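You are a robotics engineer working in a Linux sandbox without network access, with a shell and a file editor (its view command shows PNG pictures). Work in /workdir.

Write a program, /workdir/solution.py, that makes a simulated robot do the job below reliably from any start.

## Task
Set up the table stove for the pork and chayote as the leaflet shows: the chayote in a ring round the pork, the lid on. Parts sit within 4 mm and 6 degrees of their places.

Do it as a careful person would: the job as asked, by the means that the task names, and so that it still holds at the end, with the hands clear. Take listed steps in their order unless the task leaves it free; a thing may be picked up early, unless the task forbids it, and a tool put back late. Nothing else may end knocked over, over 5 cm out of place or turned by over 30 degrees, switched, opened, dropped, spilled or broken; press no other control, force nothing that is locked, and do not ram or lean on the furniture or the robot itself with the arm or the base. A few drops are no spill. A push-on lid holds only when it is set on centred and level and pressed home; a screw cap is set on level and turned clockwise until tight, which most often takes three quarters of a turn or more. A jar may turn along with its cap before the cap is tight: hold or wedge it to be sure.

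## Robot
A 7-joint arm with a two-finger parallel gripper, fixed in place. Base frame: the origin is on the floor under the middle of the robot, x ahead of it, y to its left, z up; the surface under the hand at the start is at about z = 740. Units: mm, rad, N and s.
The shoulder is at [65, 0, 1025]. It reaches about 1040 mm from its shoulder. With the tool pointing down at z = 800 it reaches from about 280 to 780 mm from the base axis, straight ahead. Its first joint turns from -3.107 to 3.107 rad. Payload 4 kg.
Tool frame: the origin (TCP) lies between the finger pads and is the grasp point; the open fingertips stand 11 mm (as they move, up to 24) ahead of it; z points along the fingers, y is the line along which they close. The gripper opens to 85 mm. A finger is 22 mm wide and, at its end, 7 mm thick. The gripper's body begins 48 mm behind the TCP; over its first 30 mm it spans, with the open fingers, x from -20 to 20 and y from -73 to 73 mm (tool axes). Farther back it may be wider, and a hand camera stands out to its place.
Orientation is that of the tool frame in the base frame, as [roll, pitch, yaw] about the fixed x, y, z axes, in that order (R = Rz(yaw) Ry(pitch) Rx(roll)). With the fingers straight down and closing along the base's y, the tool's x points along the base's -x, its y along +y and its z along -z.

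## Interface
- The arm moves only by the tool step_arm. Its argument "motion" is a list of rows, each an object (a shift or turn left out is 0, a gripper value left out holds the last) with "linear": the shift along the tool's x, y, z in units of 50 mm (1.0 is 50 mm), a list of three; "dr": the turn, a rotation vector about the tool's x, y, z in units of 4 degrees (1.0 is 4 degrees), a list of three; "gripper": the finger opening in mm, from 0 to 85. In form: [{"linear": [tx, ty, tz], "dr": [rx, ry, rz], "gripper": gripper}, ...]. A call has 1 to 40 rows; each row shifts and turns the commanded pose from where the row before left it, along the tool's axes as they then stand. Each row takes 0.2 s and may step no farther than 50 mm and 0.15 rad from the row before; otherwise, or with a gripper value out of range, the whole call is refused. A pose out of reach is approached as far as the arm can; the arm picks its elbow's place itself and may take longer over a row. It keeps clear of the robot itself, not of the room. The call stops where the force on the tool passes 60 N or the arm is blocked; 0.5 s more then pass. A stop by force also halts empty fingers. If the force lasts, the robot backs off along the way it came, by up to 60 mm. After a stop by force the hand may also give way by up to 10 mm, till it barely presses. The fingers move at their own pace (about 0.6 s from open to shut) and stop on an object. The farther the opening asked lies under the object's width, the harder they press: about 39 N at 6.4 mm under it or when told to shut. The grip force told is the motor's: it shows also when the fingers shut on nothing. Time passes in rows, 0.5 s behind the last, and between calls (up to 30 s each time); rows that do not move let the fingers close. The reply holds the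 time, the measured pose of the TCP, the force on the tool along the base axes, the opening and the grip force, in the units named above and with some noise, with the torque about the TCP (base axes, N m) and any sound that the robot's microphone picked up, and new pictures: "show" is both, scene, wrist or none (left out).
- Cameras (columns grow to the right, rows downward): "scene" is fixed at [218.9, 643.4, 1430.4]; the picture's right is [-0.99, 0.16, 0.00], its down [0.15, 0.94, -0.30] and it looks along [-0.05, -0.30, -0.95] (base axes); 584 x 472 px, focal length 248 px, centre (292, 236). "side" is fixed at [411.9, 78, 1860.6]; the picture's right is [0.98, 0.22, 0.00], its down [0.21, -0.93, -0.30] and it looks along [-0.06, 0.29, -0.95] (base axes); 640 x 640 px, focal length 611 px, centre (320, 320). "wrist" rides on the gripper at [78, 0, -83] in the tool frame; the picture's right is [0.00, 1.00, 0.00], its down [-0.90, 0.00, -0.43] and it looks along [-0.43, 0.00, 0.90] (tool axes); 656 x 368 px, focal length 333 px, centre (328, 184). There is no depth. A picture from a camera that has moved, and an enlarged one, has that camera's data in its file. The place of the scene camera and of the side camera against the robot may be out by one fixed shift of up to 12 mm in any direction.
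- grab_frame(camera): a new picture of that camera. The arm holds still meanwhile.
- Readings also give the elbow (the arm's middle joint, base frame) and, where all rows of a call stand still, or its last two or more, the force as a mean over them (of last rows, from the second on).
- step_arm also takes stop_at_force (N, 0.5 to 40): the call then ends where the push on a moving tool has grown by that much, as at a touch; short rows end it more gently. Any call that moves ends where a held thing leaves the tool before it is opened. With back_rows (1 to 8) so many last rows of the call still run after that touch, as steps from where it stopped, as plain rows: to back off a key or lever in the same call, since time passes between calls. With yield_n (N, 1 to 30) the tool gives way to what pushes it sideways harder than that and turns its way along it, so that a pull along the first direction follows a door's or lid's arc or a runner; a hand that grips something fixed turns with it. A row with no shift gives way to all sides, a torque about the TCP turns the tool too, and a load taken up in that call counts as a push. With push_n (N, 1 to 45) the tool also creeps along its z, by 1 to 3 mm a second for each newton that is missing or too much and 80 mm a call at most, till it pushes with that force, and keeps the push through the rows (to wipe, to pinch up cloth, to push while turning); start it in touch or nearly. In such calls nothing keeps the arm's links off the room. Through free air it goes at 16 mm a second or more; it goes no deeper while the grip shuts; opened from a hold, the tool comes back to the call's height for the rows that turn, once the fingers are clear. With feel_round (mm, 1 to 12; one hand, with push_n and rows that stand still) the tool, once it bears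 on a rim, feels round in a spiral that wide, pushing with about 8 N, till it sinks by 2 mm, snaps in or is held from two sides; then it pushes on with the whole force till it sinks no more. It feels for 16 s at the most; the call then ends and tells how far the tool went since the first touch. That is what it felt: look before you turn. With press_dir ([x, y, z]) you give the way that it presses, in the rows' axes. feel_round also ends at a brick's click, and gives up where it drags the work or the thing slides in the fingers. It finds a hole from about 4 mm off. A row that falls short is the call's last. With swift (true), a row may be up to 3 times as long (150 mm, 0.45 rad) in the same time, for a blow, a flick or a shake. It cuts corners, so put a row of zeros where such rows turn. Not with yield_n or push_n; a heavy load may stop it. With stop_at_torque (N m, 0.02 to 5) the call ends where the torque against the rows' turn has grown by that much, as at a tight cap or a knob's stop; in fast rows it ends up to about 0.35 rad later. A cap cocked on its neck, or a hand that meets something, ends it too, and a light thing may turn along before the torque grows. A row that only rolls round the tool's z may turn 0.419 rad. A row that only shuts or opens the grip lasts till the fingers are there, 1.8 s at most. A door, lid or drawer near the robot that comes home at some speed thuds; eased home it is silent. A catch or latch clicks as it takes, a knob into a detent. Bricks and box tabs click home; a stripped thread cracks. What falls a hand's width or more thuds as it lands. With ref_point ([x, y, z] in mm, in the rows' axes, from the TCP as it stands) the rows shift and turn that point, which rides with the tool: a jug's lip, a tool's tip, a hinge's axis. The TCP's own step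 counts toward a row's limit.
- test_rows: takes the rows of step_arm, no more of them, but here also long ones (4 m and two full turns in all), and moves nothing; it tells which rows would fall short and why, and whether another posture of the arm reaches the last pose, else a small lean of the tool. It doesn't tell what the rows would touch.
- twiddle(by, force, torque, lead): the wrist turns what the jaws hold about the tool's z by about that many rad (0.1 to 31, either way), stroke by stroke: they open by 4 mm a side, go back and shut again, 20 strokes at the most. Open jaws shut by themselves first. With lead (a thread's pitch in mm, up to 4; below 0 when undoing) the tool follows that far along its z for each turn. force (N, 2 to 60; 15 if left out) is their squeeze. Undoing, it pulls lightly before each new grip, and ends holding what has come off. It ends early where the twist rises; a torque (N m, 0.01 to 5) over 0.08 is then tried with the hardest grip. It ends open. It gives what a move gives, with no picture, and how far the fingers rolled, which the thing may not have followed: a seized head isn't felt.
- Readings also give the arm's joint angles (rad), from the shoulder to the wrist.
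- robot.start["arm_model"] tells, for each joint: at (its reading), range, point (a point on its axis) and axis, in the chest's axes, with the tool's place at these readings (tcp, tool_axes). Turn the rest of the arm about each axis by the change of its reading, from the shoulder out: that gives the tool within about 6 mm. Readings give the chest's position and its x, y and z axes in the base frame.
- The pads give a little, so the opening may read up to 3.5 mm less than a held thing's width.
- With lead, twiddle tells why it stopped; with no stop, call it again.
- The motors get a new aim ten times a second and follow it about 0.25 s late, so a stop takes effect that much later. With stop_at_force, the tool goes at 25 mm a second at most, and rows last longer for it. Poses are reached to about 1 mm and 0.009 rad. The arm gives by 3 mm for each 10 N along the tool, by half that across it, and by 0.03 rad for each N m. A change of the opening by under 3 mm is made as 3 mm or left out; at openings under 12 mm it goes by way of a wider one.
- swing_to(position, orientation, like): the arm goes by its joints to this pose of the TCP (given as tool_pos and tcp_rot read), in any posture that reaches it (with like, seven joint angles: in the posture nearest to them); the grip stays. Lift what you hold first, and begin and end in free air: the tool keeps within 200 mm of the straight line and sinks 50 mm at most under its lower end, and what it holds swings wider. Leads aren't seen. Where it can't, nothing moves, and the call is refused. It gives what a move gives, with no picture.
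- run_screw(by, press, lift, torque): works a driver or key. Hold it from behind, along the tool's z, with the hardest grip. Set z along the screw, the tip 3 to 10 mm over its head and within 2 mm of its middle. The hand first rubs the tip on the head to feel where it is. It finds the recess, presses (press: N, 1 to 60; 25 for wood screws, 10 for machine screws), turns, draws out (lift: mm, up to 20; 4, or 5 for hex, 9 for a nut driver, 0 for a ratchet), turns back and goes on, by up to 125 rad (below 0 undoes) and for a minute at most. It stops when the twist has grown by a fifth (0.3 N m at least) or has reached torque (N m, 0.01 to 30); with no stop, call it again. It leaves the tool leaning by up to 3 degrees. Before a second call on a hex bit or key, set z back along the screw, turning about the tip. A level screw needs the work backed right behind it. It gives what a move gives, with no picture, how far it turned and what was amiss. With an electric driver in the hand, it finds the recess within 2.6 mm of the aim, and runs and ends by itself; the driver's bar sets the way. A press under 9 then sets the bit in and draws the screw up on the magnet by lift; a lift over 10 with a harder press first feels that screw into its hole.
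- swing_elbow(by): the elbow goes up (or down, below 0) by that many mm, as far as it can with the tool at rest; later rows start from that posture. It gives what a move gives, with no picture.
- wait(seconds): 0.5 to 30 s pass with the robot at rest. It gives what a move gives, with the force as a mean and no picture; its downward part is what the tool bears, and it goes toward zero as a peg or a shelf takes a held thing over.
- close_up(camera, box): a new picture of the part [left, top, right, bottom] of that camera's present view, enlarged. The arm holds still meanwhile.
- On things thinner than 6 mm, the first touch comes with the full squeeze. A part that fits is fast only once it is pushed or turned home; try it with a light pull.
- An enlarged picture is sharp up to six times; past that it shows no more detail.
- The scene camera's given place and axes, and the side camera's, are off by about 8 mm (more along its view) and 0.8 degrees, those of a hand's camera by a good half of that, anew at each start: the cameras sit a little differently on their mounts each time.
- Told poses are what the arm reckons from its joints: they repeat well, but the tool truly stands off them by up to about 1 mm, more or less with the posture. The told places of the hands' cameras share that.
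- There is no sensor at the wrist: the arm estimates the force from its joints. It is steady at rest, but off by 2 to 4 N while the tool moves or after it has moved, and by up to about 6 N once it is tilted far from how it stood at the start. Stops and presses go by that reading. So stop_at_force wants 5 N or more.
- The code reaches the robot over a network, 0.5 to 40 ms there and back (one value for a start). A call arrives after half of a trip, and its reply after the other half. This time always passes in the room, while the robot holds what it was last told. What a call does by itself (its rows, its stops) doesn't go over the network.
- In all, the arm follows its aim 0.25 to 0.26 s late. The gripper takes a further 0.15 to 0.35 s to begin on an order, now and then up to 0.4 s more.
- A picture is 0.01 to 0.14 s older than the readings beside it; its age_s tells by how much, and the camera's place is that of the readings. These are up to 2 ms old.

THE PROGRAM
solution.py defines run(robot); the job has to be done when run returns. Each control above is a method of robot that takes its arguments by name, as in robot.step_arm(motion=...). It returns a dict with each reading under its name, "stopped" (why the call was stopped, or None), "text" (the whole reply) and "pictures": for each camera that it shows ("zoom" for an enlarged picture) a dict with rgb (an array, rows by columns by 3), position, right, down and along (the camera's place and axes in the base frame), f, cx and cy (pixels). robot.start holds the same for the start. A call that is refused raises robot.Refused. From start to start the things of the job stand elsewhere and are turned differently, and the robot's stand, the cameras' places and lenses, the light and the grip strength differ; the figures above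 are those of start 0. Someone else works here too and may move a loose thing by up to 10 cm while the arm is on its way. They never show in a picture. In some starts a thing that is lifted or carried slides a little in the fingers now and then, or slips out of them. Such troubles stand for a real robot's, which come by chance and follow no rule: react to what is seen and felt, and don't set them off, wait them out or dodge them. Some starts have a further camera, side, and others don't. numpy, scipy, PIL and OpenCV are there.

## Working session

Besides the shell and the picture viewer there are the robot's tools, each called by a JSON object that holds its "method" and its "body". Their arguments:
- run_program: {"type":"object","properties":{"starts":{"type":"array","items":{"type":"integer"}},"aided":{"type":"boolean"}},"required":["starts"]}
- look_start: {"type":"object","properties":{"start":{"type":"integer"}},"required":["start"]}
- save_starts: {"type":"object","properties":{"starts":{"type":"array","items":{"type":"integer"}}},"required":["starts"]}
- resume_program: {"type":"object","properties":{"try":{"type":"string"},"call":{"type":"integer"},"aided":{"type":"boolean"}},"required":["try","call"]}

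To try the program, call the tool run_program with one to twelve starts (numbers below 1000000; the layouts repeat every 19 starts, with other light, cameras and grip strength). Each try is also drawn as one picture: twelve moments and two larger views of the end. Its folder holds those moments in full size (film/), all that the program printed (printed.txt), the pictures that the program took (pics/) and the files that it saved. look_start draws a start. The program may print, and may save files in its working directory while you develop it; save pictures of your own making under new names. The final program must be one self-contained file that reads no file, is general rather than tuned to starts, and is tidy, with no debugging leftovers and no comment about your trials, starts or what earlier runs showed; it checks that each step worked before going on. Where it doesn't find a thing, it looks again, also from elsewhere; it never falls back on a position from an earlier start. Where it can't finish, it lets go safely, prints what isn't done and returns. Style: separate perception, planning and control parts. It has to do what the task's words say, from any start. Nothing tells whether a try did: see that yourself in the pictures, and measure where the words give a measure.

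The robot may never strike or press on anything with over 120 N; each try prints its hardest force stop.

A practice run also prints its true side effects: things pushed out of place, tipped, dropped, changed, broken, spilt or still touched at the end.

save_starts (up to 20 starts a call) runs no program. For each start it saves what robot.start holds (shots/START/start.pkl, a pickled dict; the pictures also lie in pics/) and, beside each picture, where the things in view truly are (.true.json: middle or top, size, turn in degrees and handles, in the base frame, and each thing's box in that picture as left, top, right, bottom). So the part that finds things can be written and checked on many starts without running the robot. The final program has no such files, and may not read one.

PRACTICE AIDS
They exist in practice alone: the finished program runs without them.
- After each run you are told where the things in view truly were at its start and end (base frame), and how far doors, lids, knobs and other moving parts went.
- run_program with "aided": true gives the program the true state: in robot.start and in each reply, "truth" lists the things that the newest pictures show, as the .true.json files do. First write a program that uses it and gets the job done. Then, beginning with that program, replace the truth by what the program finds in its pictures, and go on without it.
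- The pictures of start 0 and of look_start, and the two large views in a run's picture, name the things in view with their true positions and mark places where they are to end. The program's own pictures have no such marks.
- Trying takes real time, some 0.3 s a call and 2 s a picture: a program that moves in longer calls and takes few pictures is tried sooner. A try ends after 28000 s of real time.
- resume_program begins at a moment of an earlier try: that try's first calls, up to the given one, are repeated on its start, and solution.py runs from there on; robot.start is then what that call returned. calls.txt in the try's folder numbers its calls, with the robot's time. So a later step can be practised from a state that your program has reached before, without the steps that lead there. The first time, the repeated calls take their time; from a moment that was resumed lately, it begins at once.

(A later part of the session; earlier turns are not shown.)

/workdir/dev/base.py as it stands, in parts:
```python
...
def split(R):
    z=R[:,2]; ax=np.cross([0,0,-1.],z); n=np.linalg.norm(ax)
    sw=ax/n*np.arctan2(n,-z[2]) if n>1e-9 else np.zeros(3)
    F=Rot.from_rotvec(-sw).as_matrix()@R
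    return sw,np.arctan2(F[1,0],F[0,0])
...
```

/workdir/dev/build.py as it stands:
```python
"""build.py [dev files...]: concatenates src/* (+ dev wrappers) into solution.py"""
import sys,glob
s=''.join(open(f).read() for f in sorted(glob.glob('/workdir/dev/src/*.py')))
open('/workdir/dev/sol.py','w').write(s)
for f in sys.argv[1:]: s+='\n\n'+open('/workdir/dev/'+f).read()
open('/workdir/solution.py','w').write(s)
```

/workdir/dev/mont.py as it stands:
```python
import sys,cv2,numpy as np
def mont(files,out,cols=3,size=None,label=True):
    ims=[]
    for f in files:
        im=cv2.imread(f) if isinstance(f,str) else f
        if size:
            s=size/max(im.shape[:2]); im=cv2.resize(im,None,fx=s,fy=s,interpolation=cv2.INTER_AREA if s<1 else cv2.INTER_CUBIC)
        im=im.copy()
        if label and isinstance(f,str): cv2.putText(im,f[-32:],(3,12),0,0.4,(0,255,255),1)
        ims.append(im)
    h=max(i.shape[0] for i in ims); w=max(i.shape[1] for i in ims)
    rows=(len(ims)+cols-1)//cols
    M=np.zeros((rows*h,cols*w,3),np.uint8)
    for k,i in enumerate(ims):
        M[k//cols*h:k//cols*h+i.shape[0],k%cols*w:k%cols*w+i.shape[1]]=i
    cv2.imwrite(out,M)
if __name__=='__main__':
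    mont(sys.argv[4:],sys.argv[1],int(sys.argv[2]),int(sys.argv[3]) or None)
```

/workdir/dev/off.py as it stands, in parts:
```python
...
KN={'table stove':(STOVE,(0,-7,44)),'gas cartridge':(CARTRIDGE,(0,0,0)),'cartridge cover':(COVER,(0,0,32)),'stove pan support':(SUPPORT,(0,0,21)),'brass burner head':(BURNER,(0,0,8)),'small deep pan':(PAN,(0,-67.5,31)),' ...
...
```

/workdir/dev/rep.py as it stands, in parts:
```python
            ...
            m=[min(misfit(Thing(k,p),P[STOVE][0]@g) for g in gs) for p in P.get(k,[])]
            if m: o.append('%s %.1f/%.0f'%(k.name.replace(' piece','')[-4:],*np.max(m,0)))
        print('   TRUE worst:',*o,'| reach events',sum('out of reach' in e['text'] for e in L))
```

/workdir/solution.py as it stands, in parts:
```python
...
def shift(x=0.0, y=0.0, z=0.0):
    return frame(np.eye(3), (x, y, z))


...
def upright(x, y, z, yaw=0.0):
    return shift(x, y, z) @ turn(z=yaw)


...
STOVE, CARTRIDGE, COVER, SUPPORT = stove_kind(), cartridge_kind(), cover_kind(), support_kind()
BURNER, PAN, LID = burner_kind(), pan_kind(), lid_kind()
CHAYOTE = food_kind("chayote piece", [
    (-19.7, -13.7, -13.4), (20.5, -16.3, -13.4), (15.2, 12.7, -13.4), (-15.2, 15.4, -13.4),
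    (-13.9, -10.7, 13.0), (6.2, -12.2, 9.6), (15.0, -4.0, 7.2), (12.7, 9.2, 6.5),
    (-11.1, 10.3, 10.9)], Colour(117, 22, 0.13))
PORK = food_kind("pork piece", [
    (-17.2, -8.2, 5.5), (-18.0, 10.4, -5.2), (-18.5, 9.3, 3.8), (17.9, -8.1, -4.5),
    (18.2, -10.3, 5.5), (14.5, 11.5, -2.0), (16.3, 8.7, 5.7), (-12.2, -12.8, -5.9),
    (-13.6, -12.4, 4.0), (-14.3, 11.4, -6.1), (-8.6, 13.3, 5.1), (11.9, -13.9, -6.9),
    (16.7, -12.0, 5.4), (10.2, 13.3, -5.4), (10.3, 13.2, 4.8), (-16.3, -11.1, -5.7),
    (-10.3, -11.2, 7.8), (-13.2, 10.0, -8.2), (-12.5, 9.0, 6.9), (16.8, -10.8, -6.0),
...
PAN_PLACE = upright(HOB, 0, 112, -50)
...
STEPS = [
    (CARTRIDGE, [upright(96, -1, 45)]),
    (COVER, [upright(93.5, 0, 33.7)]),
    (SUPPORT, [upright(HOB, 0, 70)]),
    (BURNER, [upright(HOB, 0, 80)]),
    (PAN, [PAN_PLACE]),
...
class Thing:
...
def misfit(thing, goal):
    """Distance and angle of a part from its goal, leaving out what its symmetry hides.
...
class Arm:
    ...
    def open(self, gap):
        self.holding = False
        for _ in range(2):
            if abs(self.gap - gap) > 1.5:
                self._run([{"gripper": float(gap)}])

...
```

View /tmp/cart.png

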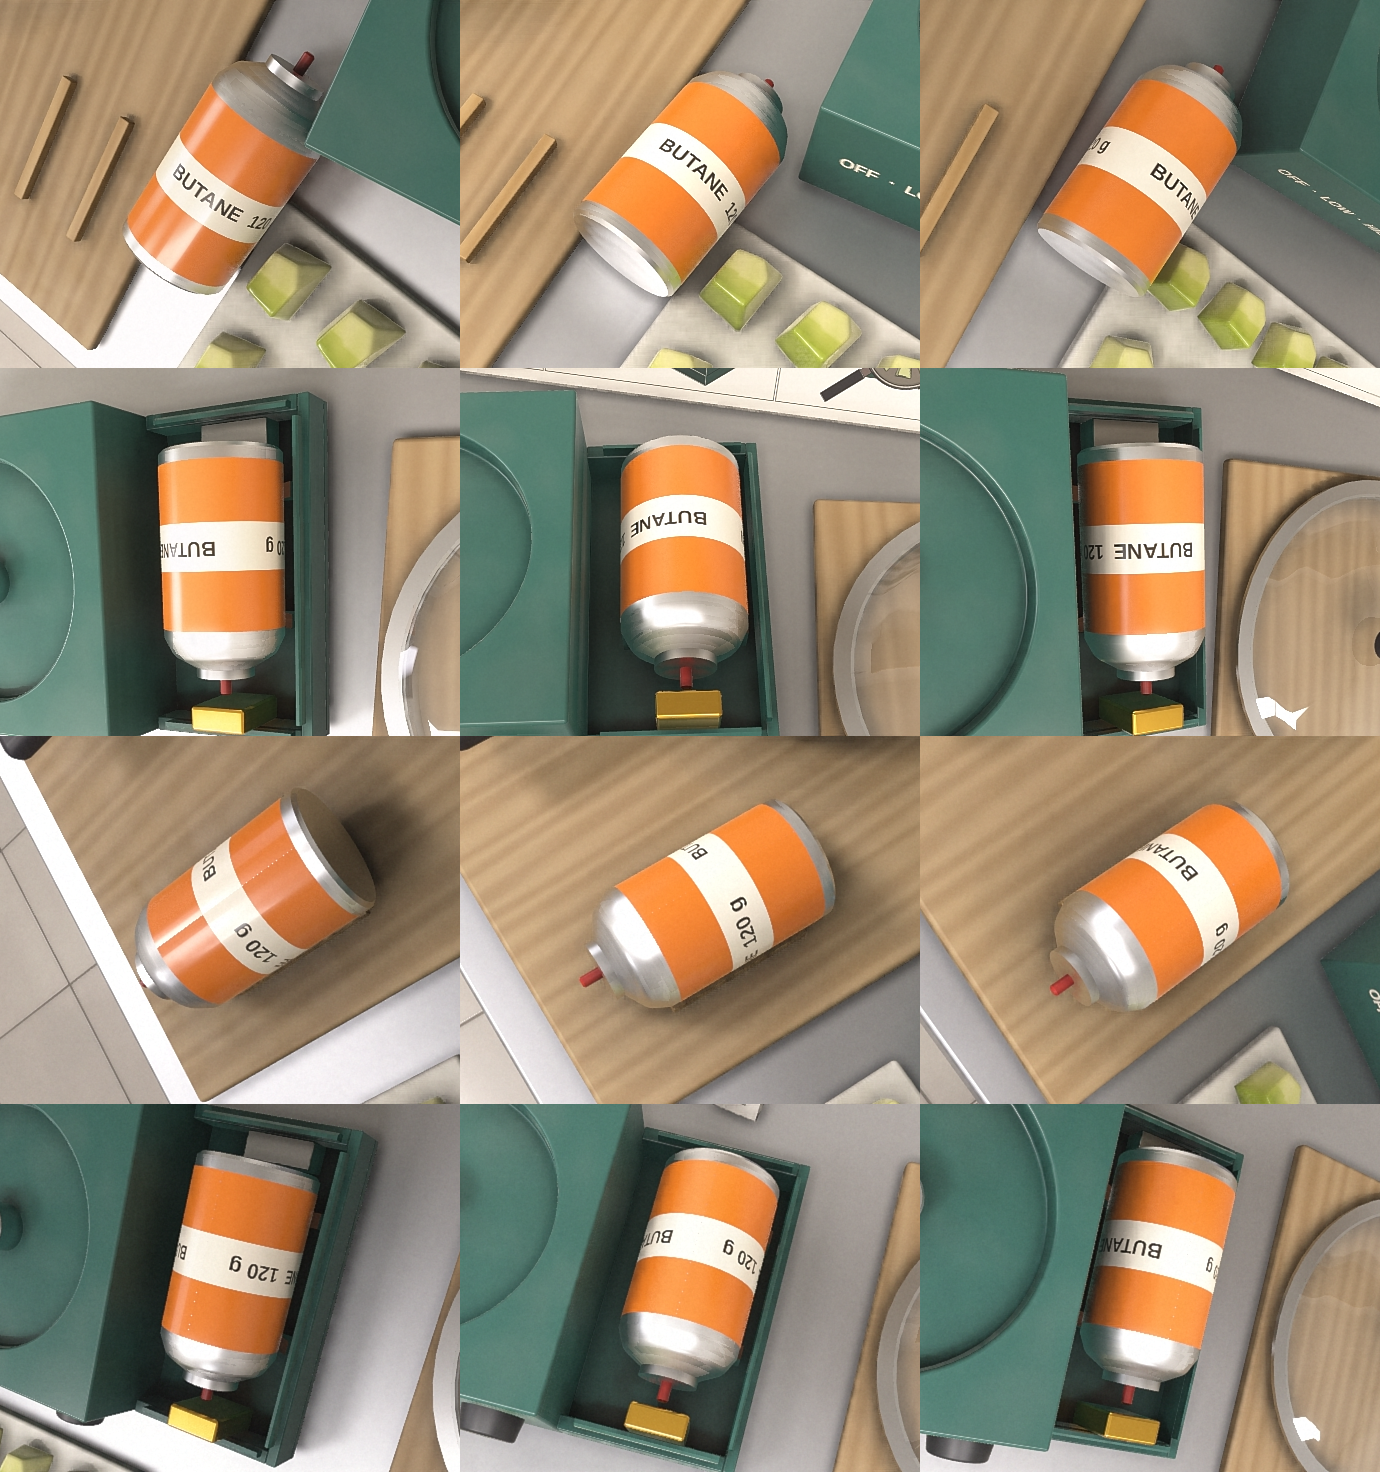

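```bash
cd /workdir/dev && python build.py && python - <<'E'
import ast,re,collections
s=open('/workdir/solution.py').read(); t=ast.parse(s)
words=collections.Counter(re.findall(r'[A-Za-z_]\w*',s))
names=set()
for n in ast.walk(t):
    if isinstance(n,(ast.FunctionDef,ast.ClassDef)): names.add(n.name)
    if isinstance(n,ast.alias): names.add(n.asname or n.name)
    if isinstance(n,ast.Attribute) and isinstance(n.ctx,ast.Store): names.add(n.attr)
for n in t.body:
    if isinstance(n,ast.Assign):
        for x in ast.walk(n.targets[0]):
            if isinstance(x,ast.Name): names.add(x.id)
loads={n.id for n in ast.walk(t) if isinstance(n,ast.Name) and isinstance(n.ctx,ast.Load)}|{n.attr for n in ast.walk(t) if isinstance(n,ast.Attribute) and isinstance(n.ctx,ast.Load)}
print('unused:',[n for n in names if n not in loads])
import builtins
glob_=names|set(dir(builtins))
for f in ast.walk(t):
    if isinstance(f,ast.FunctionDef):
        st={n.id for n in ast.walk(f) if isinstance(n,ast.Name) and isinstance(n.ctx,ast.Store)}|{a.arg for a in ast.walk(f) if isinstance(a,ast.arg)}
        ld={n.id for n in ast.walk(f) if isinstance(n,ast.Name) and isinstance(n.ctx,ast.Load)}
        if st-ld-{'_','self'}: print(f.name,'unused',st-ld-{'_','self'})
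        if ld-st-glob_: print(f.name,'free',ld-st-glob_)
print(len(s.splitlines()),'lines; prints',s.count('print('),'open(',re.findall(r'(?<![\w.])open\(',s),'truth' in s)
E
```

```text
unused: ['__init__']
run free {'reason'}
agreement free {'top', 'half'}
merit free {'thing'}
room free {'extent'}
hidden free {'target'}
on_pan free {'self'}
1986 lines; prints 2 open( ['open('] False
```

{"method": "run_program", "body": {"starts": [105,106,107,108,109,110,111,112,113,114,116,119], "aided": false}}

```text
start 105: the program ran to its end; ended at 1403 s after 659 calls; force stops 0; side effects: none; picture: runs/021_start105/film.png
truly, at the start (base frame, mm): table stove middle [341.0, 505.0, 784.0], turned -37.0 degrees; gas cartridge middle [22.0, 538.0, 783.0], turned -45.0 degrees; cartridge cover middle [562.0, 40.0, 782.0], turned -43.0 degrees; stove pan support middle [382.0, 123.0, 771.0], turned 139.0 degrees; brass burner head middle [717.0, 142.0, 758.0], turned 26.0 degrees; small deep pan middle [-1.0, 727.0, 781.0], turned -45.0 degrees; raw chayote piece middle [142.0, 475.0, 764.0], turned 153.0 degrees; raw chayote piece middle [95.0, 417.0, 764.0], turned 53.0 degrees; raw chayote piece middle [175.0, 428.0, 764.0], turned 37.0 degrees; raw chayote piece middle [130.0, 383.0, 764.0], turned 45.0 degrees; raw chayote piece middle [209.0, 393.0, 764.0], turned 53.0 degrees; raw chayote piece middle [164.0, 348.0, 764.0], turned 37.0 degrees; raw chayote piece middle [244.0, 359.0, 764.0], turned 45.0 degrees; raw chayote piece middle [199.0, 313.0, 764.0], turned 53.0 degrees; pork collar piece middle [278.0, 324.0, 759.0], turned 37.0 degrees; pork collar piece middle [209.0, 240.0, 753.0], turned 138.0 degrees
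truly, at the end (base frame, mm): table stove middle [341.0, 505.0, 784.0], turned -37.0 degrees; gas cartridge middle [421.0, 452.0, 785.0], turned -37.0 degrees; cartridge cover middle [420.0, 455.0, 806.0], turned -38.0 degrees; stove pan support middle [306.0, 541.0, 831.0], turned -127.0 degrees; brass burner head middle [306.0, 541.0, 828.0], turned 93.0 degrees; small deep pan middle [239.0, 538.0, 883.0], turned -88.0 degrees; raw chayote piece middle [264.0, 486.0, 871.0], turned -34.0 degrees; raw chayote piece middle [348.0, 595.0, 871.0], turned 143.0 degrees; raw chayote piece middle [252.0, 582.0, 871.0], turned -130.0 degrees; raw chayote piece middle [298.0, 608.0, 871.0], turned -175.0 degrees; raw chayote piece middle [315.0, 475.0, 871.0], turned 6.0 degrees; raw chayote piece middle [374.0, 549.0, 871.0], turned 95.0 degrees; raw chayote piece middle [239.0, 532.0, 871.0], turned -83.0 degrees; raw chayote piece middle [360.0, 501.0, 871.0], turned 51.0 degrees; pork collar piece middle [323.0, 563.0, 866.0], turned 142.0 degrees; pork collar piece middle [317.0, 516.0, 866.0], turned 21.0 degrees
The stove is set up; each part was measured in its place.

start 106: the program ran to its end; ended at 1083 s after 564 calls; force stops 0; side effects: none; picture: runs/021_start106/film.png
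truly, at the start (base frame, mm): table stove middle [404.0, 580.0, 784.0], turned -53.0 degrees; gas cartridge middle [86.0, 616.0, 783.0], turned -47.0 degrees; cartridge cover middle [653.0, 70.0, 778.0], turned -84.0 degrees; stove pan support middle [465.0, 202.0, 771.0], turned 165.0 degrees; brass burner head middle [796.0, 210.0, 757.0], turned 45.0 degrees; small deep pan middle [69.0, 805.0, 781.0], turned -47.0 degrees; raw chayote piece middle [211.0, 533.0, 764.0], turned 45.0 degrees; raw chayote piece middle [140.0, 472.0, 764.0], turned 113.0 degrees; raw chayote piece middle [246.0, 499.0, 764.0], turned 37.0 degrees; raw chayote piece middle [200.0, 453.0, 764.0], turned 45.0 degrees; raw chayote piece middle [280.0, 464.0, 764.0], turned 53.0 degrees; raw chayote piece middle [235.0, 419.0, 764.0], turned 37.0 degrees; raw chayote piece middle [351.0, 418.0, 764.0], turned 126.0 degrees; raw chayote piece middle [269.0, 384.0, 764.0], turned 53.0 degrees; pork collar piece middle [340.0, 297.0, 759.0], turned -30.0 degrees; pork collar piece middle [304.0, 349.0, 759.0], turned 45.0 degrees
truly, at the end (base frame, mm): table stove middle [404.0, 581.0, 784.0], turned -52.0 degrees; gas cartridge middle [467.0, 509.0, 785.0], turned -52.0 degrees; cartridge cover middle [467.0, 511.0, 806.0], turned -53.0 degrees; stove pan support middle [380.0, 624.0, 831.0], turned -143.0 degrees; brass burner head middle [379.0, 625.0, 828.0], turned -163.0 degrees; small deep pan middle [312.0, 640.0, 883.0], turned -102.0 degrees; raw chayote piece middle [312.0, 634.0, 871.0], turned -98.0 degrees; raw chayote piece middle [433.0, 666.0, 871.0], turned 125.0 degrees; raw chayote piece middle [371.0, 557.0, 871.0], turned -8.0 degrees; raw chayote piece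 middle [446.0, 616.0, 871.0], turned 81.0 degrees; raw chayote piece middle [326.0, 583.0, 871.0], turned -52.0 degrees; raw chayote piece middle [338.0, 677.0, 871.0], turned -144.0 degrees; raw chayote piece middle [387.0, 691.0, 871.0], turned 169.0 degrees; raw chayote piece middle [420.0, 572.0, 871.0], turned 38.0 degrees; pork collar piece middle [353.0, 635.0, 866.0], turned -113.0 degrees; pork collar piece middle [400.0, 641.0, 866.0], turned 128.0 degrees
The stove is set up; each part was measured in its place.

start 107: the program ran to its end; ended at 1348 s after 687 calls; force stops 0; side effects: none; picture: runs/021_start107/film.png
truly, at the start (base frame, mm): table stove middle [393.0, 471.0, 784.0], turned -46.0 degrees; gas cartridge middle [66.0, 508.0, 783.0], turned -46.0 degrees; cartridge cover middle [629.0, -44.0, 780.0], turned 112.0 degrees; stove pan support middle [443.0, 139.0, 771.0], turned -45.0 degrees; brass burner head middle [810.0, 214.0, 758.0], turned -123.0 degrees; small deep pan middle [49.0, 697.0, 781.0], turned -46.0 degrees; raw chayote piece middle [167.0, 420.0, 764.0], turned 50.0 degrees; raw chayote piece middle [127.0, 370.0, 764.0], turned 58.0 degrees; raw chayote piece middle [205.0, 388.0, 764.0], turned 42.0 degrees; raw chayote piece middle [164.0, 339.0, 764.0], turned 50.0 degrees; raw chayote piece middle [242.0, 357.0, 764.0], turned 58.0 degrees; raw chayote piece middle [202.0, 308.0, 764.0], turned 42.0 degrees; raw chayote piece middle [339.0, 310.0, 764.0], turned 147.0 degrees; raw chayote piece middle [239.0, 277.0, 764.0], turned 58.0 degrees; pork collar piece middle [314.0, 210.0, 759.0], turned -82.0 degrees; pork collar piece middle [277.0, 245.0, 759.0], turned 51.0 degrees
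truly, at the end (base frame, mm): table stove middle [393.0, 471.0, 784.0], turned -46.0 degrees; gas cartridge middle [464.0, 407.0, 785.0], turned -46.0 degrees; cartridge cover middle [463.0, 408.0, 806.0], turned -47.0 degrees; stove pan support middle [365.0, 511.0, 831.0], turned 44.0 degrees; brass burner head middle [364.0, 512.0, 828.0], turned -95.0 degrees; small deep pan middle [297.0, 520.0, 883.0], turned -96.0 degrees; raw chayote piece middle [297.0, 514.0, 871.0], turned -93.0 degrees; raw chayote piece middle [366.0, 580.0, 871.0], turned 177.0 degrees; raw chayote piece middle [364.0, 445.0, 871.0], turned -2.0 degrees; raw chayote piece middle [431.0, 513.0, 871.0], turned 89.0 degrees; raw chayote piece middle [316.0, 465.0, 871.0], turned -46.0 degrees; raw chayote piece middle [411.0, 464.0, 871.0], turned 42.0 degrees; raw chayote piece middle [412.0, 559.0, 871.0], turned 133.0 degrees; raw chayote piece middle [316.0, 562.0, 871.0], turned -136.0 degrees; pork collar piece middle [338.0, 520.0, 866.0], turned -107.0 degrees; pork collar piece middle [385.0, 531.0, 866.0], turned 133.0 degrees
The stove is set up; each part was measured in its place.

start 108: the program ran to its end; ended at 1326 s after 632 calls; force stops 0; side effects: none; picture: runs/021_start108/film.png
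truly, at the start (base frame, mm): table stove middle [324.0, 534.0, 784.0], turned -44.0 degrees; gas cartridge middle [-21.0, 581.0, 783.0], turned -50.0 degrees; cartridge cover middle [573.0, 34.0, 779.0], turned 140.0 degrees; stove pan support middle [368.0, 168.0, 771.0], turned 120.0 degrees; brass burner head middle [732.0, 230.0, 758.0], turned -41.0 degrees; small deep pan middle [-28.0, 770.0, 781.0], turned -50.0 degrees; raw chayote piece middle [114.0, 520.0, 764.0], turned 30.0 degrees; raw chayote piece middle [60.0, 452.0, 764.0], turned 53.0 degrees; raw chayote piece middle [140.0, 463.0, 764.0], turned 37.0 degrees; raw chayote piece middle [94.0, 418.0, 764.0], turned 45.0 degrees; raw chayote piece middle [174.0, 429.0, 764.0], turned 53.0 degrees; raw chayote piece middle [129.0, 383.0, 764.0], turned 37.0 degrees; raw chayote piece middle [209.0, 394.0, 764.0], turned 45.0 degrees; raw chayote piece middle [163.0, 349.0, 764.0], turned 53.0 degrees; pork collar piece middle [294.0, 328.0, 759.0], turned 20.0 degrees; pork collar piece middle [198.0, 314.0, 759.0], turned 45.0 degrees
truly, at the end (base frame, mm): table stove middle [324.0, 534.0, 784.0], turned -44.0 degrees; gas cartridge middle [397.0, 472.0, 785.0], turned -45.0 degrees; cartridge cover middle [396.0, 474.0, 806.0], turned -44.0 degrees; stove pan support middle [294.0, 574.0, 831.0], turned -134.0 degrees; brass burner head middle [293.0, 574.0, 828.0], turned -10.0 degrees; small deep pan middle [226.0, 578.0, 883.0], turned -94.0 degrees; raw chayote piece middle [246.0, 526.0, 871.0], turned -45.0 degrees; raw chayote piece middle [341.0, 624.0, 871.0], turned 137.0 degrees; raw chayote piece middle [245.0, 620.0, 871.0], turned -137.0 degrees; raw chayote piece middle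 [291.0, 641.0, 871.0], turned 179.0 degrees; raw chayote piece middle [226.0, 573.0, 871.0], turned -91.0 degrees; raw chayote piece middle [360.0, 575.0, 871.0], turned 89.0 degrees; raw chayote piece middle [294.0, 506.0, 871.0], turned -1.0 degrees; raw chayote piece middle [341.0, 527.0, 871.0], turned 44.0 degrees; pork collar piece middle [267.0, 580.0, 866.0], turned -105.0 degrees; pork collar piece middle [313.0, 593.0, 866.0], turned 135.0 degrees
The stove is set up; each part was measured in its place.

start 109: the program ran to its end; ended at 1298 s after 662 calls; force stops 0; side effects: none; picture: runs/021_start109/film.png
truly, at the start (base frame, mm): table stove middle [420.0, 590.0, 784.0], turned -45.0 degrees; gas cartridge middle [113.0, 614.0, 783.0], turned -43.0 degrees; cartridge cover middle [595.0, 76.0, 780.0], turned -157.0 degrees; stove pan support middle [478.0, 245.0, 771.0], turned -45.0 degrees; brass burner head middle [747.0, 255.0, 758.0], turned 42.0 degrees; small deep pan middle [85.0, 802.0, 781.0], turned -43.0 degrees; raw chayote piece middle [211.0, 533.0, 764.0], turned 45.0 degrees; raw chayote piece middle [166.0, 488.0, 764.0], turned 53.0 degrees; raw chayote piece middle [246.0, 499.0, 764.0], turned 37.0 degrees; raw chayote piece middle [200.0, 453.0, 764.0], turned 45.0 degrees; raw chayote piece middle [280.0, 464.0, 764.0], turned 53.0 degrees; raw chayote piece middle [254.0, 406.0, 764.0], turned -38.0 degrees; raw chayote piece middle [315.0, 429.0, 764.0], turned 45.0 degrees; raw chayote piece middle [346.0, 263.0, 759.0], turned 48.0 degrees; pork collar piece middle [349.0, 394.0, 759.0], turned 37.0 degrees; pork collar piece middle [268.0, 327.0, 755.0], turned 43.0 degrees
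truly, at the end (base frame, mm): table stove middle [420.0, 590.0, 784.0], turned -45.0 degrees; gas cartridge middle [493.0, 527.0, 785.0], turned -44.0 degrees; cartridge cover middle [492.0, 530.0, 806.0], turned -45.0 degrees; stove pan support middle [389.0, 630.0, 831.0], turned 45.0 degrees; brass burner head middle [390.0, 630.0, 828.0], turned 87.0 degrees; small deep pan middle [323.0, 636.0, 883.0], turned -95.0 degrees; raw chayote piece middle [342.0, 677.0, 871.0], turned -137.0 degrees; raw chayote piece middle [437.0, 678.0, 871.0], turned 132.0 degrees; raw chayote piece middle [321.0, 628.0, 871.0], turned -88.0 degrees; raw chayote piece middle [457.0, 632.0, 871.0], turned 90.0 degrees; raw chayote piece middle [390.0, 563.0, 871.0], turned 0.0 degrees; raw chayote piece middle [389.0, 698.0, 871.0], turned 177.0 degrees; raw chayote piece middle [438.0, 582.0, 871.0], turned 45.0 degrees; raw chayote piece middle [342.0, 582.0, 871.0], turned -44.0 degrees; pork collar piece middle [363.0, 636.0, 866.0], turned -106.0 degrees; pork collar piece middle [397.0, 604.0, 866.0], turned 15.0 degrees
The stove is set up; each part was measured in its place.

start 110: the program ran to its end; ended at 1349 s after 721 calls; force stops 0; side effects: none; picture: runs/021_start110/film.png
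truly, at the start (base frame, mm): table stove middle [553.0, 51.0, 784.0], turned -92.0 degrees; gas cartridge middle [350.0, 312.0, 783.0], turned -92.0 degrees; cartridge cover middle [336.0, -451.0, 780.0], turned 29.0 degrees; stove pan support middle [361.0, -215.0, 771.0], turned -90.0 degrees; brass burner head middle [480.0, -428.0, 758.0], turned 172.0 degrees; small deep pan middle [584.0, 469.0, 781.0], turned 173.0 degrees; raw chayote piece middle [376.0, 178.0, 764.0], turned 0.0 degrees; raw chayote piece middle [312.0, 178.0, 764.0], turned 8.0 degrees; raw chayote piece middle [376.0, 129.0, 764.0], turned -8.0 degrees; raw chayote piece middle [246.0, -93.0, 753.0], turned -94.0 degrees; raw chayote piece middle [376.0, 80.0, 764.0], turned 8.0 degrees; raw chayote piece middle [304.0, 104.0, 764.0], turned 112.0 degrees; raw chayote piece middle [376.0, 31.0, 764.0], turned 0.0 degrees; raw chayote piece middle [265.0, 35.0, 759.0], turned -83.0 degrees; pork collar piece middle [376.0, -18.0, 759.0], turned -8.0 degrees; pork collar piece middle [312.0, -18.0, 759.0], turned 0.0 degrees
truly, at the end (base frame, mm): table stove middle [553.0, 51.0, 784.0], turned -92.0 degrees; gas cartridge middle [558.0, -45.0, 785.0], turned -92.0 degrees; cartridge cover middle [558.0, -43.0, 806.0], turned -92.0 degrees; stove pan support middle [561.0, 100.0, 831.0], turned -2.0 degrees; brass burner head middle [561.0, 100.0, 828.0], turned -134.0 degrees; small deep pan middle [520.0, 153.0, 883.0], turned -142.0 degrees; raw chayote piece middle [564.0, 168.0, 871.0], turned 177.0 degrees; raw chayote piece middle [610.0, 146.0, 871.0], turned 132.0 degrees; raw chayote piece middle [561.0, 31.0, 871.0], turned -2.0 degrees; raw chayote piece middle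 [495.0, 102.0, 871.0], turned -93.0 degrees; raw chayote piece middle [516.0, 149.0, 871.0], turned -137.0 degrees; raw chayote piece middle [608.0, 52.0, 871.0], turned 43.0 degrees; raw chayote piece middle [631.0, 98.0, 871.0], turned 88.0 degrees; raw chayote piece middle [513.0, 53.0, 871.0], turned -47.0 degrees; pork collar piece middle [589.0, 100.0, 866.0], turned 88.0 degrees; pork collar piece middle [549.0, 78.0, 866.0], turned -32.0 degrees
The stove is set up; each part was measured in its place.

start 111: the program ran to its end; ended at 1285 s after 634 calls; force stops 0; side effects: none; picture: runs/021_start111/film.png
truly, at the start (base frame, mm): table stove middle [571.0, 251.0, 784.0], turned -90.0 degrees; gas cartridge middle [358.0, 524.0, 783.0], turned -91.0 degrees; cartridge cover middle [399.0, -245.0, 782.0], turned -92.0 degrees; stove pan support middle [291.0, -29.0, 771.0], turned -96.0 degrees; brass burner head middle [564.0, -245.0, 758.0], turned -10.0 degrees; small deep pan middle [637.0, 640.0, 781.0], turned 79.0 degrees; raw chayote piece middle [381.0, 374.0, 764.0], turned 3.0 degrees; raw chayote piece middle [318.0, 381.0, 764.0], turned -161.0 degrees; raw chayote piece middle [384.0, 325.0, 764.0], turned -5.0 degrees; raw chayote piece middle [320.0, 322.0, 764.0], turned 3.0 degrees; raw chayote piece middle [386.0, 276.0, 764.0], turned 11.0 degrees; raw chayote piece middle [322.0, 273.0, 764.0], turned -5.0 degrees; raw chayote piece middle [389.0, 228.0, 764.0], turned 3.0 degrees; raw chayote piece middle [332.0, 183.0, 764.0], turned -85.0 degrees; pork collar piece middle [391.0, 179.0, 759.0], turned -5.0 degrees; pork collar piece middle [310.0, 124.0, 759.0], turned 61.0 degrees
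truly, at the end (base frame, mm): table stove middle [571.0, 251.0, 784.0], turned -90.0 degrees; gas cartridge middle [579.0, 155.0, 785.0], turned -90.0 degrees; cartridge cover middle [579.0, 158.0, 806.0], turned -89.0 degrees; stove pan support middle [579.0, 301.0, 831.0], turned 90.0 degrees; brass burner head middle [578.0, 301.0, 828.0], turned 22.0 degrees; small deep pan middle [534.0, 353.0, 883.0], turned -139.0 degrees; raw chayote piece middle [529.0, 348.0, 871.0], turned -136.0 degrees; raw chayote piece middle [625.0, 349.0, 871.0], turned 135.0 degrees; raw chayote piece middle [532.0, 254.0, 871.0], turned -48.0 degrees; raw chayote piece middle [626.0, 255.0, 871.0], turned 44.0 degrees; raw chayote piece middle [511.0, 300.0, 871.0], turned -91.0 degrees; raw chayote piece middle [579.0, 234.0, 871.0], turned 0.0 degrees; raw chayote piece middle [646.0, 302.0, 871.0], turned 91.0 degrees; raw chayote piece middle [577.0, 369.0, 871.0], turned 179.0 degrees; pork collar piece middle [606.0, 301.0, 866.0], turned 90.0 degrees; pork collar piece middle [564.0, 325.0, 866.0], turned -151.0 degrees
The stove is set up; each part was measured in its place.

start 112: the program ran to its end; ended at 1166 s after 573 calls; force stops 0; side effects: none; picture: runs/021_start112/film.png
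truly, at the start (base frame, mm): table stove middle [567.0, 95.0, 784.0], turned -90.0 degrees; gas cartridge middle [344.0, 366.0, 783.0], turned -93.0 degrees; cartridge cover middle [380.0, -377.0, 782.0], turned -89.0 degrees; stove pan support middle [360.0, -230.0, 771.0], turned -180.0 degrees; brass burner head middle [613.0, -414.0, 757.0], turned -161.0 degrees; small deep pan middle [468.0, 510.0, 781.0], turned -93.0 degrees; raw chayote piece middle [376.0, 228.0, 764.0], turned 0.0 degrees; raw chayote piece middle [311.0, 241.0, 764.0], turned 145.0 degrees; raw chayote piece middle [376.0, 179.0, 764.0], turned -8.0 degrees; raw chayote piece middle [312.0, 179.0, 764.0], turned 0.0 degrees; raw chayote piece middle [376.0, 130.0, 764.0], turned 8.0 degrees; raw chayote piece middle [312.0, 130.0, 764.0], turned -8.0 degrees; raw chayote piece middle [376.0, 81.0, 764.0], turned 0.0 degrees; raw chayote piece middle [309.0, 18.0, 764.0], turned -42.0 degrees; pork collar piece middle [376.0, 32.0, 759.0], turned -8.0 degrees; pork collar piece middle [308.0, -44.0, 759.0], turned 90.0 degrees
truly, at the end (base frame, mm): table stove middle [567.0, 95.0, 784.0], turned -90.0 degrees; gas cartridge middle [574.0, 0.0, 785.0], turned -90.0 degrees; cartridge cover middle [573.0, 2.0, 806.0], turned -90.0 degrees; stove pan support middle [575.0, 145.0, 831.0], turned -90.0 degrees; brass burner head middle [574.0, 145.0, 828.0], turned -168.0 degrees; small deep pan middle [530.0, 197.0, 883.0], turned -140.0 degrees; raw chayote piece middle [642.0, 146.0, 871.0], turned 91.0 degrees; raw chayote piece middle [621.0, 194.0, 871.0], turned 134.0 degrees; raw chayote piece middle [573.0, 212.0, 871.0], turned 179.0 degrees; raw chayote piece middle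 [621.0, 99.0, 871.0], turned 44.0 degrees; raw chayote piece middle [526.0, 97.0, 871.0], turned -43.0 degrees; raw chayote piece middle [575.0, 78.0, 871.0], turned -2.0 degrees; raw chayote piece middle [507.0, 145.0, 871.0], turned -91.0 degrees; raw chayote piece middle [526.0, 192.0, 871.0], turned -137.0 degrees; pork collar piece middle [602.0, 145.0, 866.0], turned 90.0 degrees; pork collar piece middle [560.0, 121.0, 866.0], turned -30.0 degrees
The stove is set up; each part was measured in its place.

start 113: the program ran to its end; ended at 1268 s after 603 calls; force stops 0; side effects: none; picture: runs/021_start113/film.png
truly, at the start (base frame, mm): table stove middle [354.0, 540.0, 784.0], turned -48.0 degrees; gas cartridge middle [57.0, 592.0, 783.0], turned -46.0 degrees; cartridge cover middle [739.0, 153.0, 779.0], turned -126.0 degrees; stove pan support middle [443.0, 209.0, 771.0], turned -45.0 degrees; brass burner head middle [786.0, 286.0, 758.0], turned 41.0 degrees; small deep pan middle [22.0, 786.0, 781.0], turned -46.0 degrees; raw chayote piece middle [176.0, 498.0, 764.0], turned 45.0 degrees; raw chayote piece middle [88.0, 430.0, 759.0], turned 139.0 degrees; raw chayote piece middle [210.0, 463.0, 764.0], turned 37.0 degrees; raw chayote piece middle [165.0, 418.0, 764.0], turned 45.0 degrees; raw chayote piece middle [245.0, 429.0, 764.0], turned 53.0 degrees; raw chayote piece middle [200.0, 383.0, 764.0], turned 37.0 degrees; raw chayote piece middle [279.0, 394.0, 764.0], turned 45.0 degrees; raw chayote piece middle [219.0, 299.0, 759.0], turned 141.0 degrees; pork collar piece middle [314.0, 359.0, 759.0], turned 37.0 degrees; pork collar piece middle [305.0, 258.0, 759.0], turned -22.0 degrees
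truly, at the end (base frame, mm): table stove middle [354.0, 540.0, 784.0], turned -48.0 degrees; gas cartridge middle [423.0, 473.0, 785.0], turned -48.0 degrees; cartridge cover middle [422.0, 476.0, 806.0], turned -48.0 degrees; stove pan support middle [327.0, 583.0, 831.0], turned 42.0 degrees; brass burner head middle [326.0, 582.0, 828.0], turned 68.0 degrees; small deep pan middle [258.0, 592.0, 883.0], turned -98.0 degrees; raw chayote piece middle [282.0, 633.0, 871.0], turned -139.0 degrees; raw chayote piece middle [322.0, 516.0, 871.0], turned -3.0 degrees; raw chayote piece middle [370.0, 533.0, 871.0], turned 41.0 degrees; raw chayote piece middle [376.0, 627.0, 871.0], turned 130.0 degrees; raw chayote piece middle [259.0, 584.0, 871.0], turned -94.0 degrees; raw chayote piece middle [329.0, 649.0, 871.0], turned 176.0 degrees; raw chayote piece middle [394.0, 579.0, 871.0], turned 87.0 degrees; raw chayote piece middle [277.0, 538.0, 871.0], turned -50.0 degrees; pork collar piece middle [346.0, 601.0, 866.0], turned 131.0 degrees; pork collar piece middle [332.0, 555.0, 866.0], turned 12.0 degrees
The stove is set up; each part was measured in its place.

start 114: the program ran to its end; ended at 1271 s after 621 calls; force stops 0; side effects: none; picture: runs/021_start114/film.png
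truly, at the start (base frame, mm): table stove middle [347.0, 575.0, 784.0], turned -40.0 degrees; gas cartridge middle [48.0, 615.0, 783.0], turned -45.0 degrees; cartridge cover middle [572.0, 73.0, 777.0], turned -29.0 degrees; stove pan support middle [434.0, 199.0, 771.0], turned 28.0 degrees; brass burner head middle [684.0, 215.0, 758.0], turned 13.0 degrees; small deep pan middle [26.0, 804.0, 781.0], turned -45.0 degrees; raw chayote piece middle [149.0, 562.0, 764.0], turned -48.0 degrees; raw chayote piece middle [95.0, 488.0, 764.0], turned 53.0 degrees; raw chayote piece middle [175.0, 499.0, 764.0], turned 37.0 degrees; raw chayote piece middle [130.0, 453.0, 764.0], turned 45.0 degrees; raw chayote piece middle [209.0, 464.0, 764.0], turned 53.0 degrees; raw chayote piece middle [164.0, 419.0, 764.0], turned 37.0 degrees; raw chayote piece middle [244.0, 429.0, 764.0], turned 45.0 degrees; raw chayote piece middle [339.0, 334.0, 762.0], turned -40.0 degrees; pork collar piece middle [276.0, 382.0, 759.0], turned 80.0 degrees; pork collar piece middle [225.0, 333.0, 759.0], turned 152.0 degrees
truly, at the end (base frame, mm): table stove middle [347.0, 575.0, 784.0], turned -40.0 degrees; gas cartridge middle [425.0, 519.0, 785.0], turned -40.0 degrees; cartridge cover middle [423.0, 520.0, 806.0], turned -40.0 degrees; stove pan support middle [314.0, 613.0, 831.0], turned 49.0 degrees; brass burner head middle [313.0, 613.0, 828.0], turned 48.0 degrees; small deep pan middle [246.0, 613.0, 883.0], turned -90.0 degrees; raw chayote piece middle [357.0, 664.0, 871.0], turned 138.0 degrees; raw chayote piece middle [307.0, 679.0, 871.0], turned -177.0 degrees; raw chayote piece middle [270.0, 561.0, 871.0], turned -41.0 degrees; raw chayote piece middle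 [381.0, 619.0, 871.0], turned 93.0 degrees; raw chayote piece middle [319.0, 544.0, 871.0], turned 5.0 degrees; raw chayote piece middle [262.0, 655.0, 871.0], turned -132.0 degrees; raw chayote piece middle [365.0, 570.0, 871.0], turned 50.0 degrees; raw chayote piece middle [248.0, 607.0, 871.0], turned -87.0 degrees; pork collar piece middle [331.0, 633.0, 866.0], turned 139.0 degrees; pork collar piece middle [286.0, 617.0, 866.0], turned -102.0 degrees
The stove is set up; each part was measured in its place.

start 116: the program ran to its end; ended at 1323 s after 665 calls; force stops 0; side effects: none; picture: runs/021_start116/film.png
truly, at the start (base frame, mm): table stove middle [434.0, 568.0, 784.0], turned -42.0 degrees; gas cartridge middle [90.0, 608.0, 783.0], turned -44.0 degrees; cartridge cover middle [709.0, 124.0, 782.0], turned -45.0 degrees; stove pan support middle [434.0, 216.0, 771.0], turned -45.0 degrees; brass burner head middle [809.0, 286.0, 758.0], turned -32.0 degrees; small deep pan middle [66.0, 797.0, 781.0], turned -44.0 degrees; raw chayote piece middle [211.0, 533.0, 764.0], turned 45.0 degrees; raw chayote piece middle [315.0, 276.0, 761.0], turned -16.0 degrees; raw chayote piece middle [246.0, 499.0, 764.0], turned 37.0 degrees; raw chayote piece middle [200.0, 453.0, 764.0], turned 45.0 degrees; raw chayote piece middle [167.0, 498.0, 764.0], turned -34.0 degrees; raw chayote piece middle [235.0, 419.0, 764.0], turned 37.0 degrees; raw chayote piece middle [351.0, 461.0, 760.0], turned -134.0 degrees; raw chayote piece middle [269.0, 384.0, 764.0], turned 53.0 degrees; pork collar piece middle [349.0, 394.0, 759.0], turned 37.0 degrees; pork collar piece middle [304.0, 349.0, 759.0], turned 45.0 degrees
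truly, at the end (base frame, mm): table stove middle [434.0, 568.0, 784.0], turned -42.0 degrees; gas cartridge middle [510.0, 509.0, 785.0], turned -42.0 degrees; cartridge cover middle [508.0, 510.0, 806.0], turned -42.0 degrees; stove pan support middle [402.0, 607.0, 831.0], turned 48.0 degrees; brass burner head middle [402.0, 607.0, 828.0], turned -14.0 degrees; small deep pan middle [335.0, 609.0, 883.0], turned -92.0 degrees; raw chayote piece middle [406.0, 539.0, 871.0], turned 1.0 degrees; raw chayote piece middle [358.0, 557.0, 871.0], turned -44.0 degrees; raw chayote piece middle [334.0, 604.0, 871.0], turned -87.0 degrees; raw chayote piece middle [470.0, 611.0, 871.0], turned 93.0 degrees; raw chayote piece middle [398.0, 674.0, 871.0], turned -179.0 degrees; raw chayote piece middle [352.0, 651.0, 871.0], turned -133.0 degrees; raw chayote piece middle [446.0, 657.0, 871.0], turned 135.0 degrees; raw chayote piece middle [452.0, 562.0, 871.0], turned 46.0 degrees; pork collar piece middle [411.0, 580.0, 866.0], turned 16.0 degrees; pork collar piece middle [421.0, 627.0, 866.0], turned 137.0 degrees
The stove is set up; each part was measured in its place.

start 119: the program ran to its end; ended at 1293 s after 607 calls; force stops 0; side effects: none; picture: runs/021_start119/film.png
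truly, at the start (base frame, mm): table stove middle [317.0, 553.0, 784.0], turned -42.0 degrees; gas cartridge middle [174.0, 714.0, 783.0], turned -48.0 degrees; cartridge cover middle [554.0, 64.0, 782.0], turned -53.0 degrees; stove pan support middle [374.0, 158.0, 771.0], turned -10.0 degrees; brass burner head middle [673.0, 153.0, 756.0], turned 112.0 degrees; small deep pan middle [-10.0, 768.0, 781.0], turned -45.0 degrees; raw chayote piece middle [105.0, 498.0, 764.0], turned 45.0 degrees; raw chayote piece middle [60.0, 452.0, 764.0], turned 53.0 degrees; raw chayote piece middle [140.0, 463.0, 764.0], turned 37.0 degrees; raw chayote piece middle [94.0, 418.0, 764.0], turned 45.0 degrees; raw chayote piece middle [174.0, 429.0, 764.0], turned 53.0 degrees; raw chayote piece middle [129.0, 383.0, 764.0], turned 37.0 degrees; raw chayote piece middle [209.0, 394.0, 764.0], turned 45.0 degrees; raw chayote piece middle [163.0, 349.0, 764.0], turned 53.0 degrees; pork collar piece middle [322.0, 343.0, 753.0], turned 134.0 degrees; pork collar piece middle [274.0, 312.0, 759.0], turned -116.0 degrees
truly, at the end (base frame, mm): table stove middle [317.0, 553.0, 784.0], turned -42.0 degrees; gas cartridge middle [394.0, 493.0, 785.0], turned -42.0 degrees; cartridge cover middle [391.0, 496.0, 806.0], turned -42.0 degrees; stove pan support middle [286.0, 593.0, 831.0], turned 48.0 degrees; brass burner head middle [285.0, 592.0, 828.0], turned -152.0 degrees; small deep pan middle [218.0, 596.0, 883.0], turned -92.0 degrees; raw chayote piece middle [332.0, 641.0, 871.0], turned 137.0 degrees; raw chayote piece middle [353.0, 596.0, 871.0], turned 91.0 degrees; raw chayote piece middle [282.0, 659.0, 871.0], turned -179.0 degrees; raw chayote piece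 middle [236.0, 638.0, 871.0], turned -134.0 degrees; raw chayote piece middle [219.0, 590.0, 871.0], turned -90.0 degrees; raw chayote piece middle [336.0, 548.0, 871.0], turned 47.0 degrees; raw chayote piece middle [240.0, 542.0, 871.0], turned -42.0 degrees; raw chayote piece middle [290.0, 524.0, 871.0], turned 1.0 degrees; pork collar piece middle [260.0, 598.0, 866.0], turned -102.0 degrees; pork collar piece middle [304.0, 613.0, 866.0], turned 138.0 degrees
The stove is set up; each part was measured in its place.
```

```bash
cd /workdir/dev && cp ../solution.py final_021.py && cat > verify.py <<'E'
from off import *
D={
105:"341 505 -37 421 452 -37 420 455 -38 306 541 -127 306 541 93 239 538 -88 264 486 -34 348 595 143 252 582 -130 298 608 -175 315 475 6 374 549 95 239 532 -83 360 501 51 323 563 142 317 516 21",
106:"404 581 -52 467 509 -52 467 511 -53 380 624 -143 379 625 -163 312 640 -102 312 634 -98 433 666 125 371 557 -8 446 616 81 326 583 -52 338 677 -144 387 691 169 420 572 38 353 635 -113 400 641 128",
107:"393 471 -46 464 407 -46 463 408 -47 365 511 44 364 512 -95 297 520 -96 297 514 -93 366 580 177 364 445 -2 431 513 89 316 465 -46 411 464 42 412 559 133 316 562 -136 338 520 -107 385 531 133",
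108:"324 534 -44 397 472 -45 396 474 -44 294 574 -134 293 574 -10 226 578 -94 246 526 -45 341 624 137 245 620 -137 291 641 179 226 573 -91 360 575 89 294 506 -1 341 527 44 267 580 -105 313 593 135",
109:"420 590 -45 493 527 -44 492 530 -45 389 630 45 390 630 87 323 636 -95 342 677 -137 437 678 132 321 628 -88 457 632 90 390 563 0 389 698 177 438 582 45 342 582 -44 363 636 -106 397 604 15",
110:"553 51 -92 558 -45 -92 558 -43 -92 561 100 -2 561 100 -134 520 153 -142 564 168 177 610 146 132 561 31 -2 495 102 -93 516 149 -137 608 52 43 631 98 88 513 53 -47 589 100 88 549 78 -32",
111:"571 251 -90 579 155 -90 579 158 -89 579 301 90 578 301 22 534 353 -139 529 348 -136 625 349 135 532 254 -48 626 255 44 511 300 -91 579 234 0 646 302 91 577 369 179 606 301 90 564 325 -151",
112:"567 95 -90 574 0 -90 573 2 -90 575 145 -90 574 145 -168 530 197 -140 642 146 91 621 194 134 573 212 179 621 99 44 526 97 -43 575 78 -2 507 145 -91 526 192 -137 602 145 90 560 121 -30",
113:"354 540 -48 423 473 -48 422 476 -48 327 583 42 326 582 68 258 592 -98 282 633 -139 322 516 -3 370 533 41 376 627 130 259 584 -94 329 649 176 394 579 87 277 538 -50 346 601 131 332 555 12",
114:"347 575 -40 425 519 -40 423 520 -40 314 613 49 313 613 48 246 613 -90 357 664 138 307 679 -177 270 561 -41 381 619 93 319 544 5 262 655 -132 365 570 50 248 607 -87 331 633 139 286 617 -102",
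116:"434 568 -42 510 509 -42 508 510 -42 402 607 48 402 607 -14 335 609 -92 406 539 1 358 557 -44 334 604 -87 470 611 93 398 674 -179 352 651 -133 446 657 135 452 562 46 411 580 16 421 627 137",
119:"317 553 -42 394 493 -42 391 496 -42 286 593 48 285 592 -152 218 596 -92 332 641 137 353 596 91 282 659 -179 236 638 -134 219 590 -90 336 548 47 240 542 -42 290 524 1 260 598 -102 304 613 138"}
K=[STOVE,CARTRIDGE,COVER,SUPPORT,BURNER,PAN]+[CHAYOTE]*8+[PORK]*2; Z=[784,785,806,831,828,883]+[871]*8+[866]*2; C={k:c for k,c in KN.values()}
for s,l in D.items():
    a=np.array(l.split(),float).reshape(-1,3); P={}
    for k,z,(x,y,w) in zip(K,Z,a): P.setdefault(k,[]).append(upright(x,y,z,w)@shift(*-np.array(C[k])))
    o=[]
    for k,gs in STEPS[:-1]:
        m=[min((misfit(Thing(k,p),P[STOVE][0]@g),i) for i,g in enumerate(gs)) for p in P[k]]; assert len({i for _,i in m})==len(m)
        o.append('%s %.1f/%.0f'%(k.name.replace(' piece','').split()[-1][:5],*np.max([x for x,_ in m],0)))
    m=[min(misfit(Thing(k,p),P[PAN][0]@inv(PAN_PLACE)@g) for g in dict(STEPS)[k]) for k in (CHAYOTE,PORK) for p in P[k]]
    print(s,*o,'| food vs pan %.1f/%.0f'%tuple(np.max(m,0)))
E
python verify.py; ls ../runs/021_start105/film ../runs/021_start105/pics | tail -30; tail -12 ../runs/021_start105/calls.txt | cut -c1-200; grep -il "left the tool\|thud" ../runs/021_*/calls.txt
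```

```text
105 cartr 0.3/0 cover 0.7/1 suppo 0.8/0 head 0.8/0 pan 1.2/1 chayo 2.2/3 pork 1.7/2 | food vs pan 2.3/4
106 cartr 0.8/0 cover 0.6/1 suppo 1.5/1 head 0.4/0 pan 1.4/0 chayo 1.4/4 pork 0.7/1 | food vs pan 2.8/4
107 cartr 0.9/0 cover 0.6/1 suppo 1.9/0 head 0.7/0 pan 1.4/0 chayo 2.4/2 pork 2.3/1 | food vs pan 1.6/2
108 cartr 0.4/1 cover 0.1/0 suppo 1.1/0 head 0.3/0 pan 0.6/0 chayo 1.9/3 pork 1.4/1 | food vs pan 2.1/3
109 cartr 1.1/1 cover 1.5/0 suppo 0.7/0 head 0.5/0 pan 0.7/0 chayo 2.5/3 pork 1.4/1 | food vs pan 2.6/3
110 cartr 2.4/0 cover 1.3/0 suppo 1.0/0 head 1.0/0 pan 0.9/0 chayo 2.6/1 pork 1.6/0 | food vs pan 2.1/1
111 cartr 2.0/0 cover 1.1/1 suppo 1.0/0 head 0.0/0 pan 1.1/1 chayo 2.1/3 pork 1.0/1 | food vs pan 1.8/4
112 cartr 1.4/0 cover 1.1/0 suppo 1.0/0 head 0.0/0 pan 0.7/0 chayo 2.1/2 pork 1.0/0 | food vs pan 1.7/2
113 cartr 0.4/0 cover 0.8/0 suppo 1.7/0 head 0.3/0 pan 1.2/0 chayo 2.1/2 pork 1.1/1 | food vs pan 2.8/2
114 cartr 1.3/0 cover 0.3/0 suppo 0.9/1 head 0.5/0 pan 0.6/0 chayo 2.3/2 pork 0.6/2 | food vs pan 1.9/2
116 cartr 1.0/0 cover 0.7/0 suppo 0.6/0 head 0.6/0 pan 0.9/0 chayo 1.9/3 pork 1.5/2 | food vs pan 1.8/3
119 cartr 1.7/0 cover 0.4/0 suppo 2.0/0 head 0.6/0 pan 2.2/0 chayo 2.8/3 pork 2.0/0 | food vs pan 3.2/3
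666_zoom.json
666_zoom.png
668_zoom.json
668_zoom.png
672_zoom.json
672_zoom.png
679_zoom.json
679_zoom.png
683_zoom.json
683_zoom.png
685_zoom.json
685_zoom.png
687_zoom.json
687_zoom.png
689_zoom.json
689_zoom.png
691_zoom.json
691_zoom.png
695_wrist.json
695_wrist.png
697_wrist.json
697_wrist.png
701_wrist.json
701_wrist.png
710_zoom.json
710_zoom.png
713_zoom.json
713_zoom.png
716_zoom.json
716_zoom.png
642 1378.7 s step_arm
643 1381.2 s step_arm
644 1382.1 s step_arm
645 1384.8 s step_arm
646 1387.0 s swing_to
647 1387.0 s close_up
648 1389.3 s step_arm
649 1396.3 s swing_to
650 1396.4 s close_up
651 1398.8 s step_arm
652 1402.7 s swing_to
653 1402.8 s close_up
```

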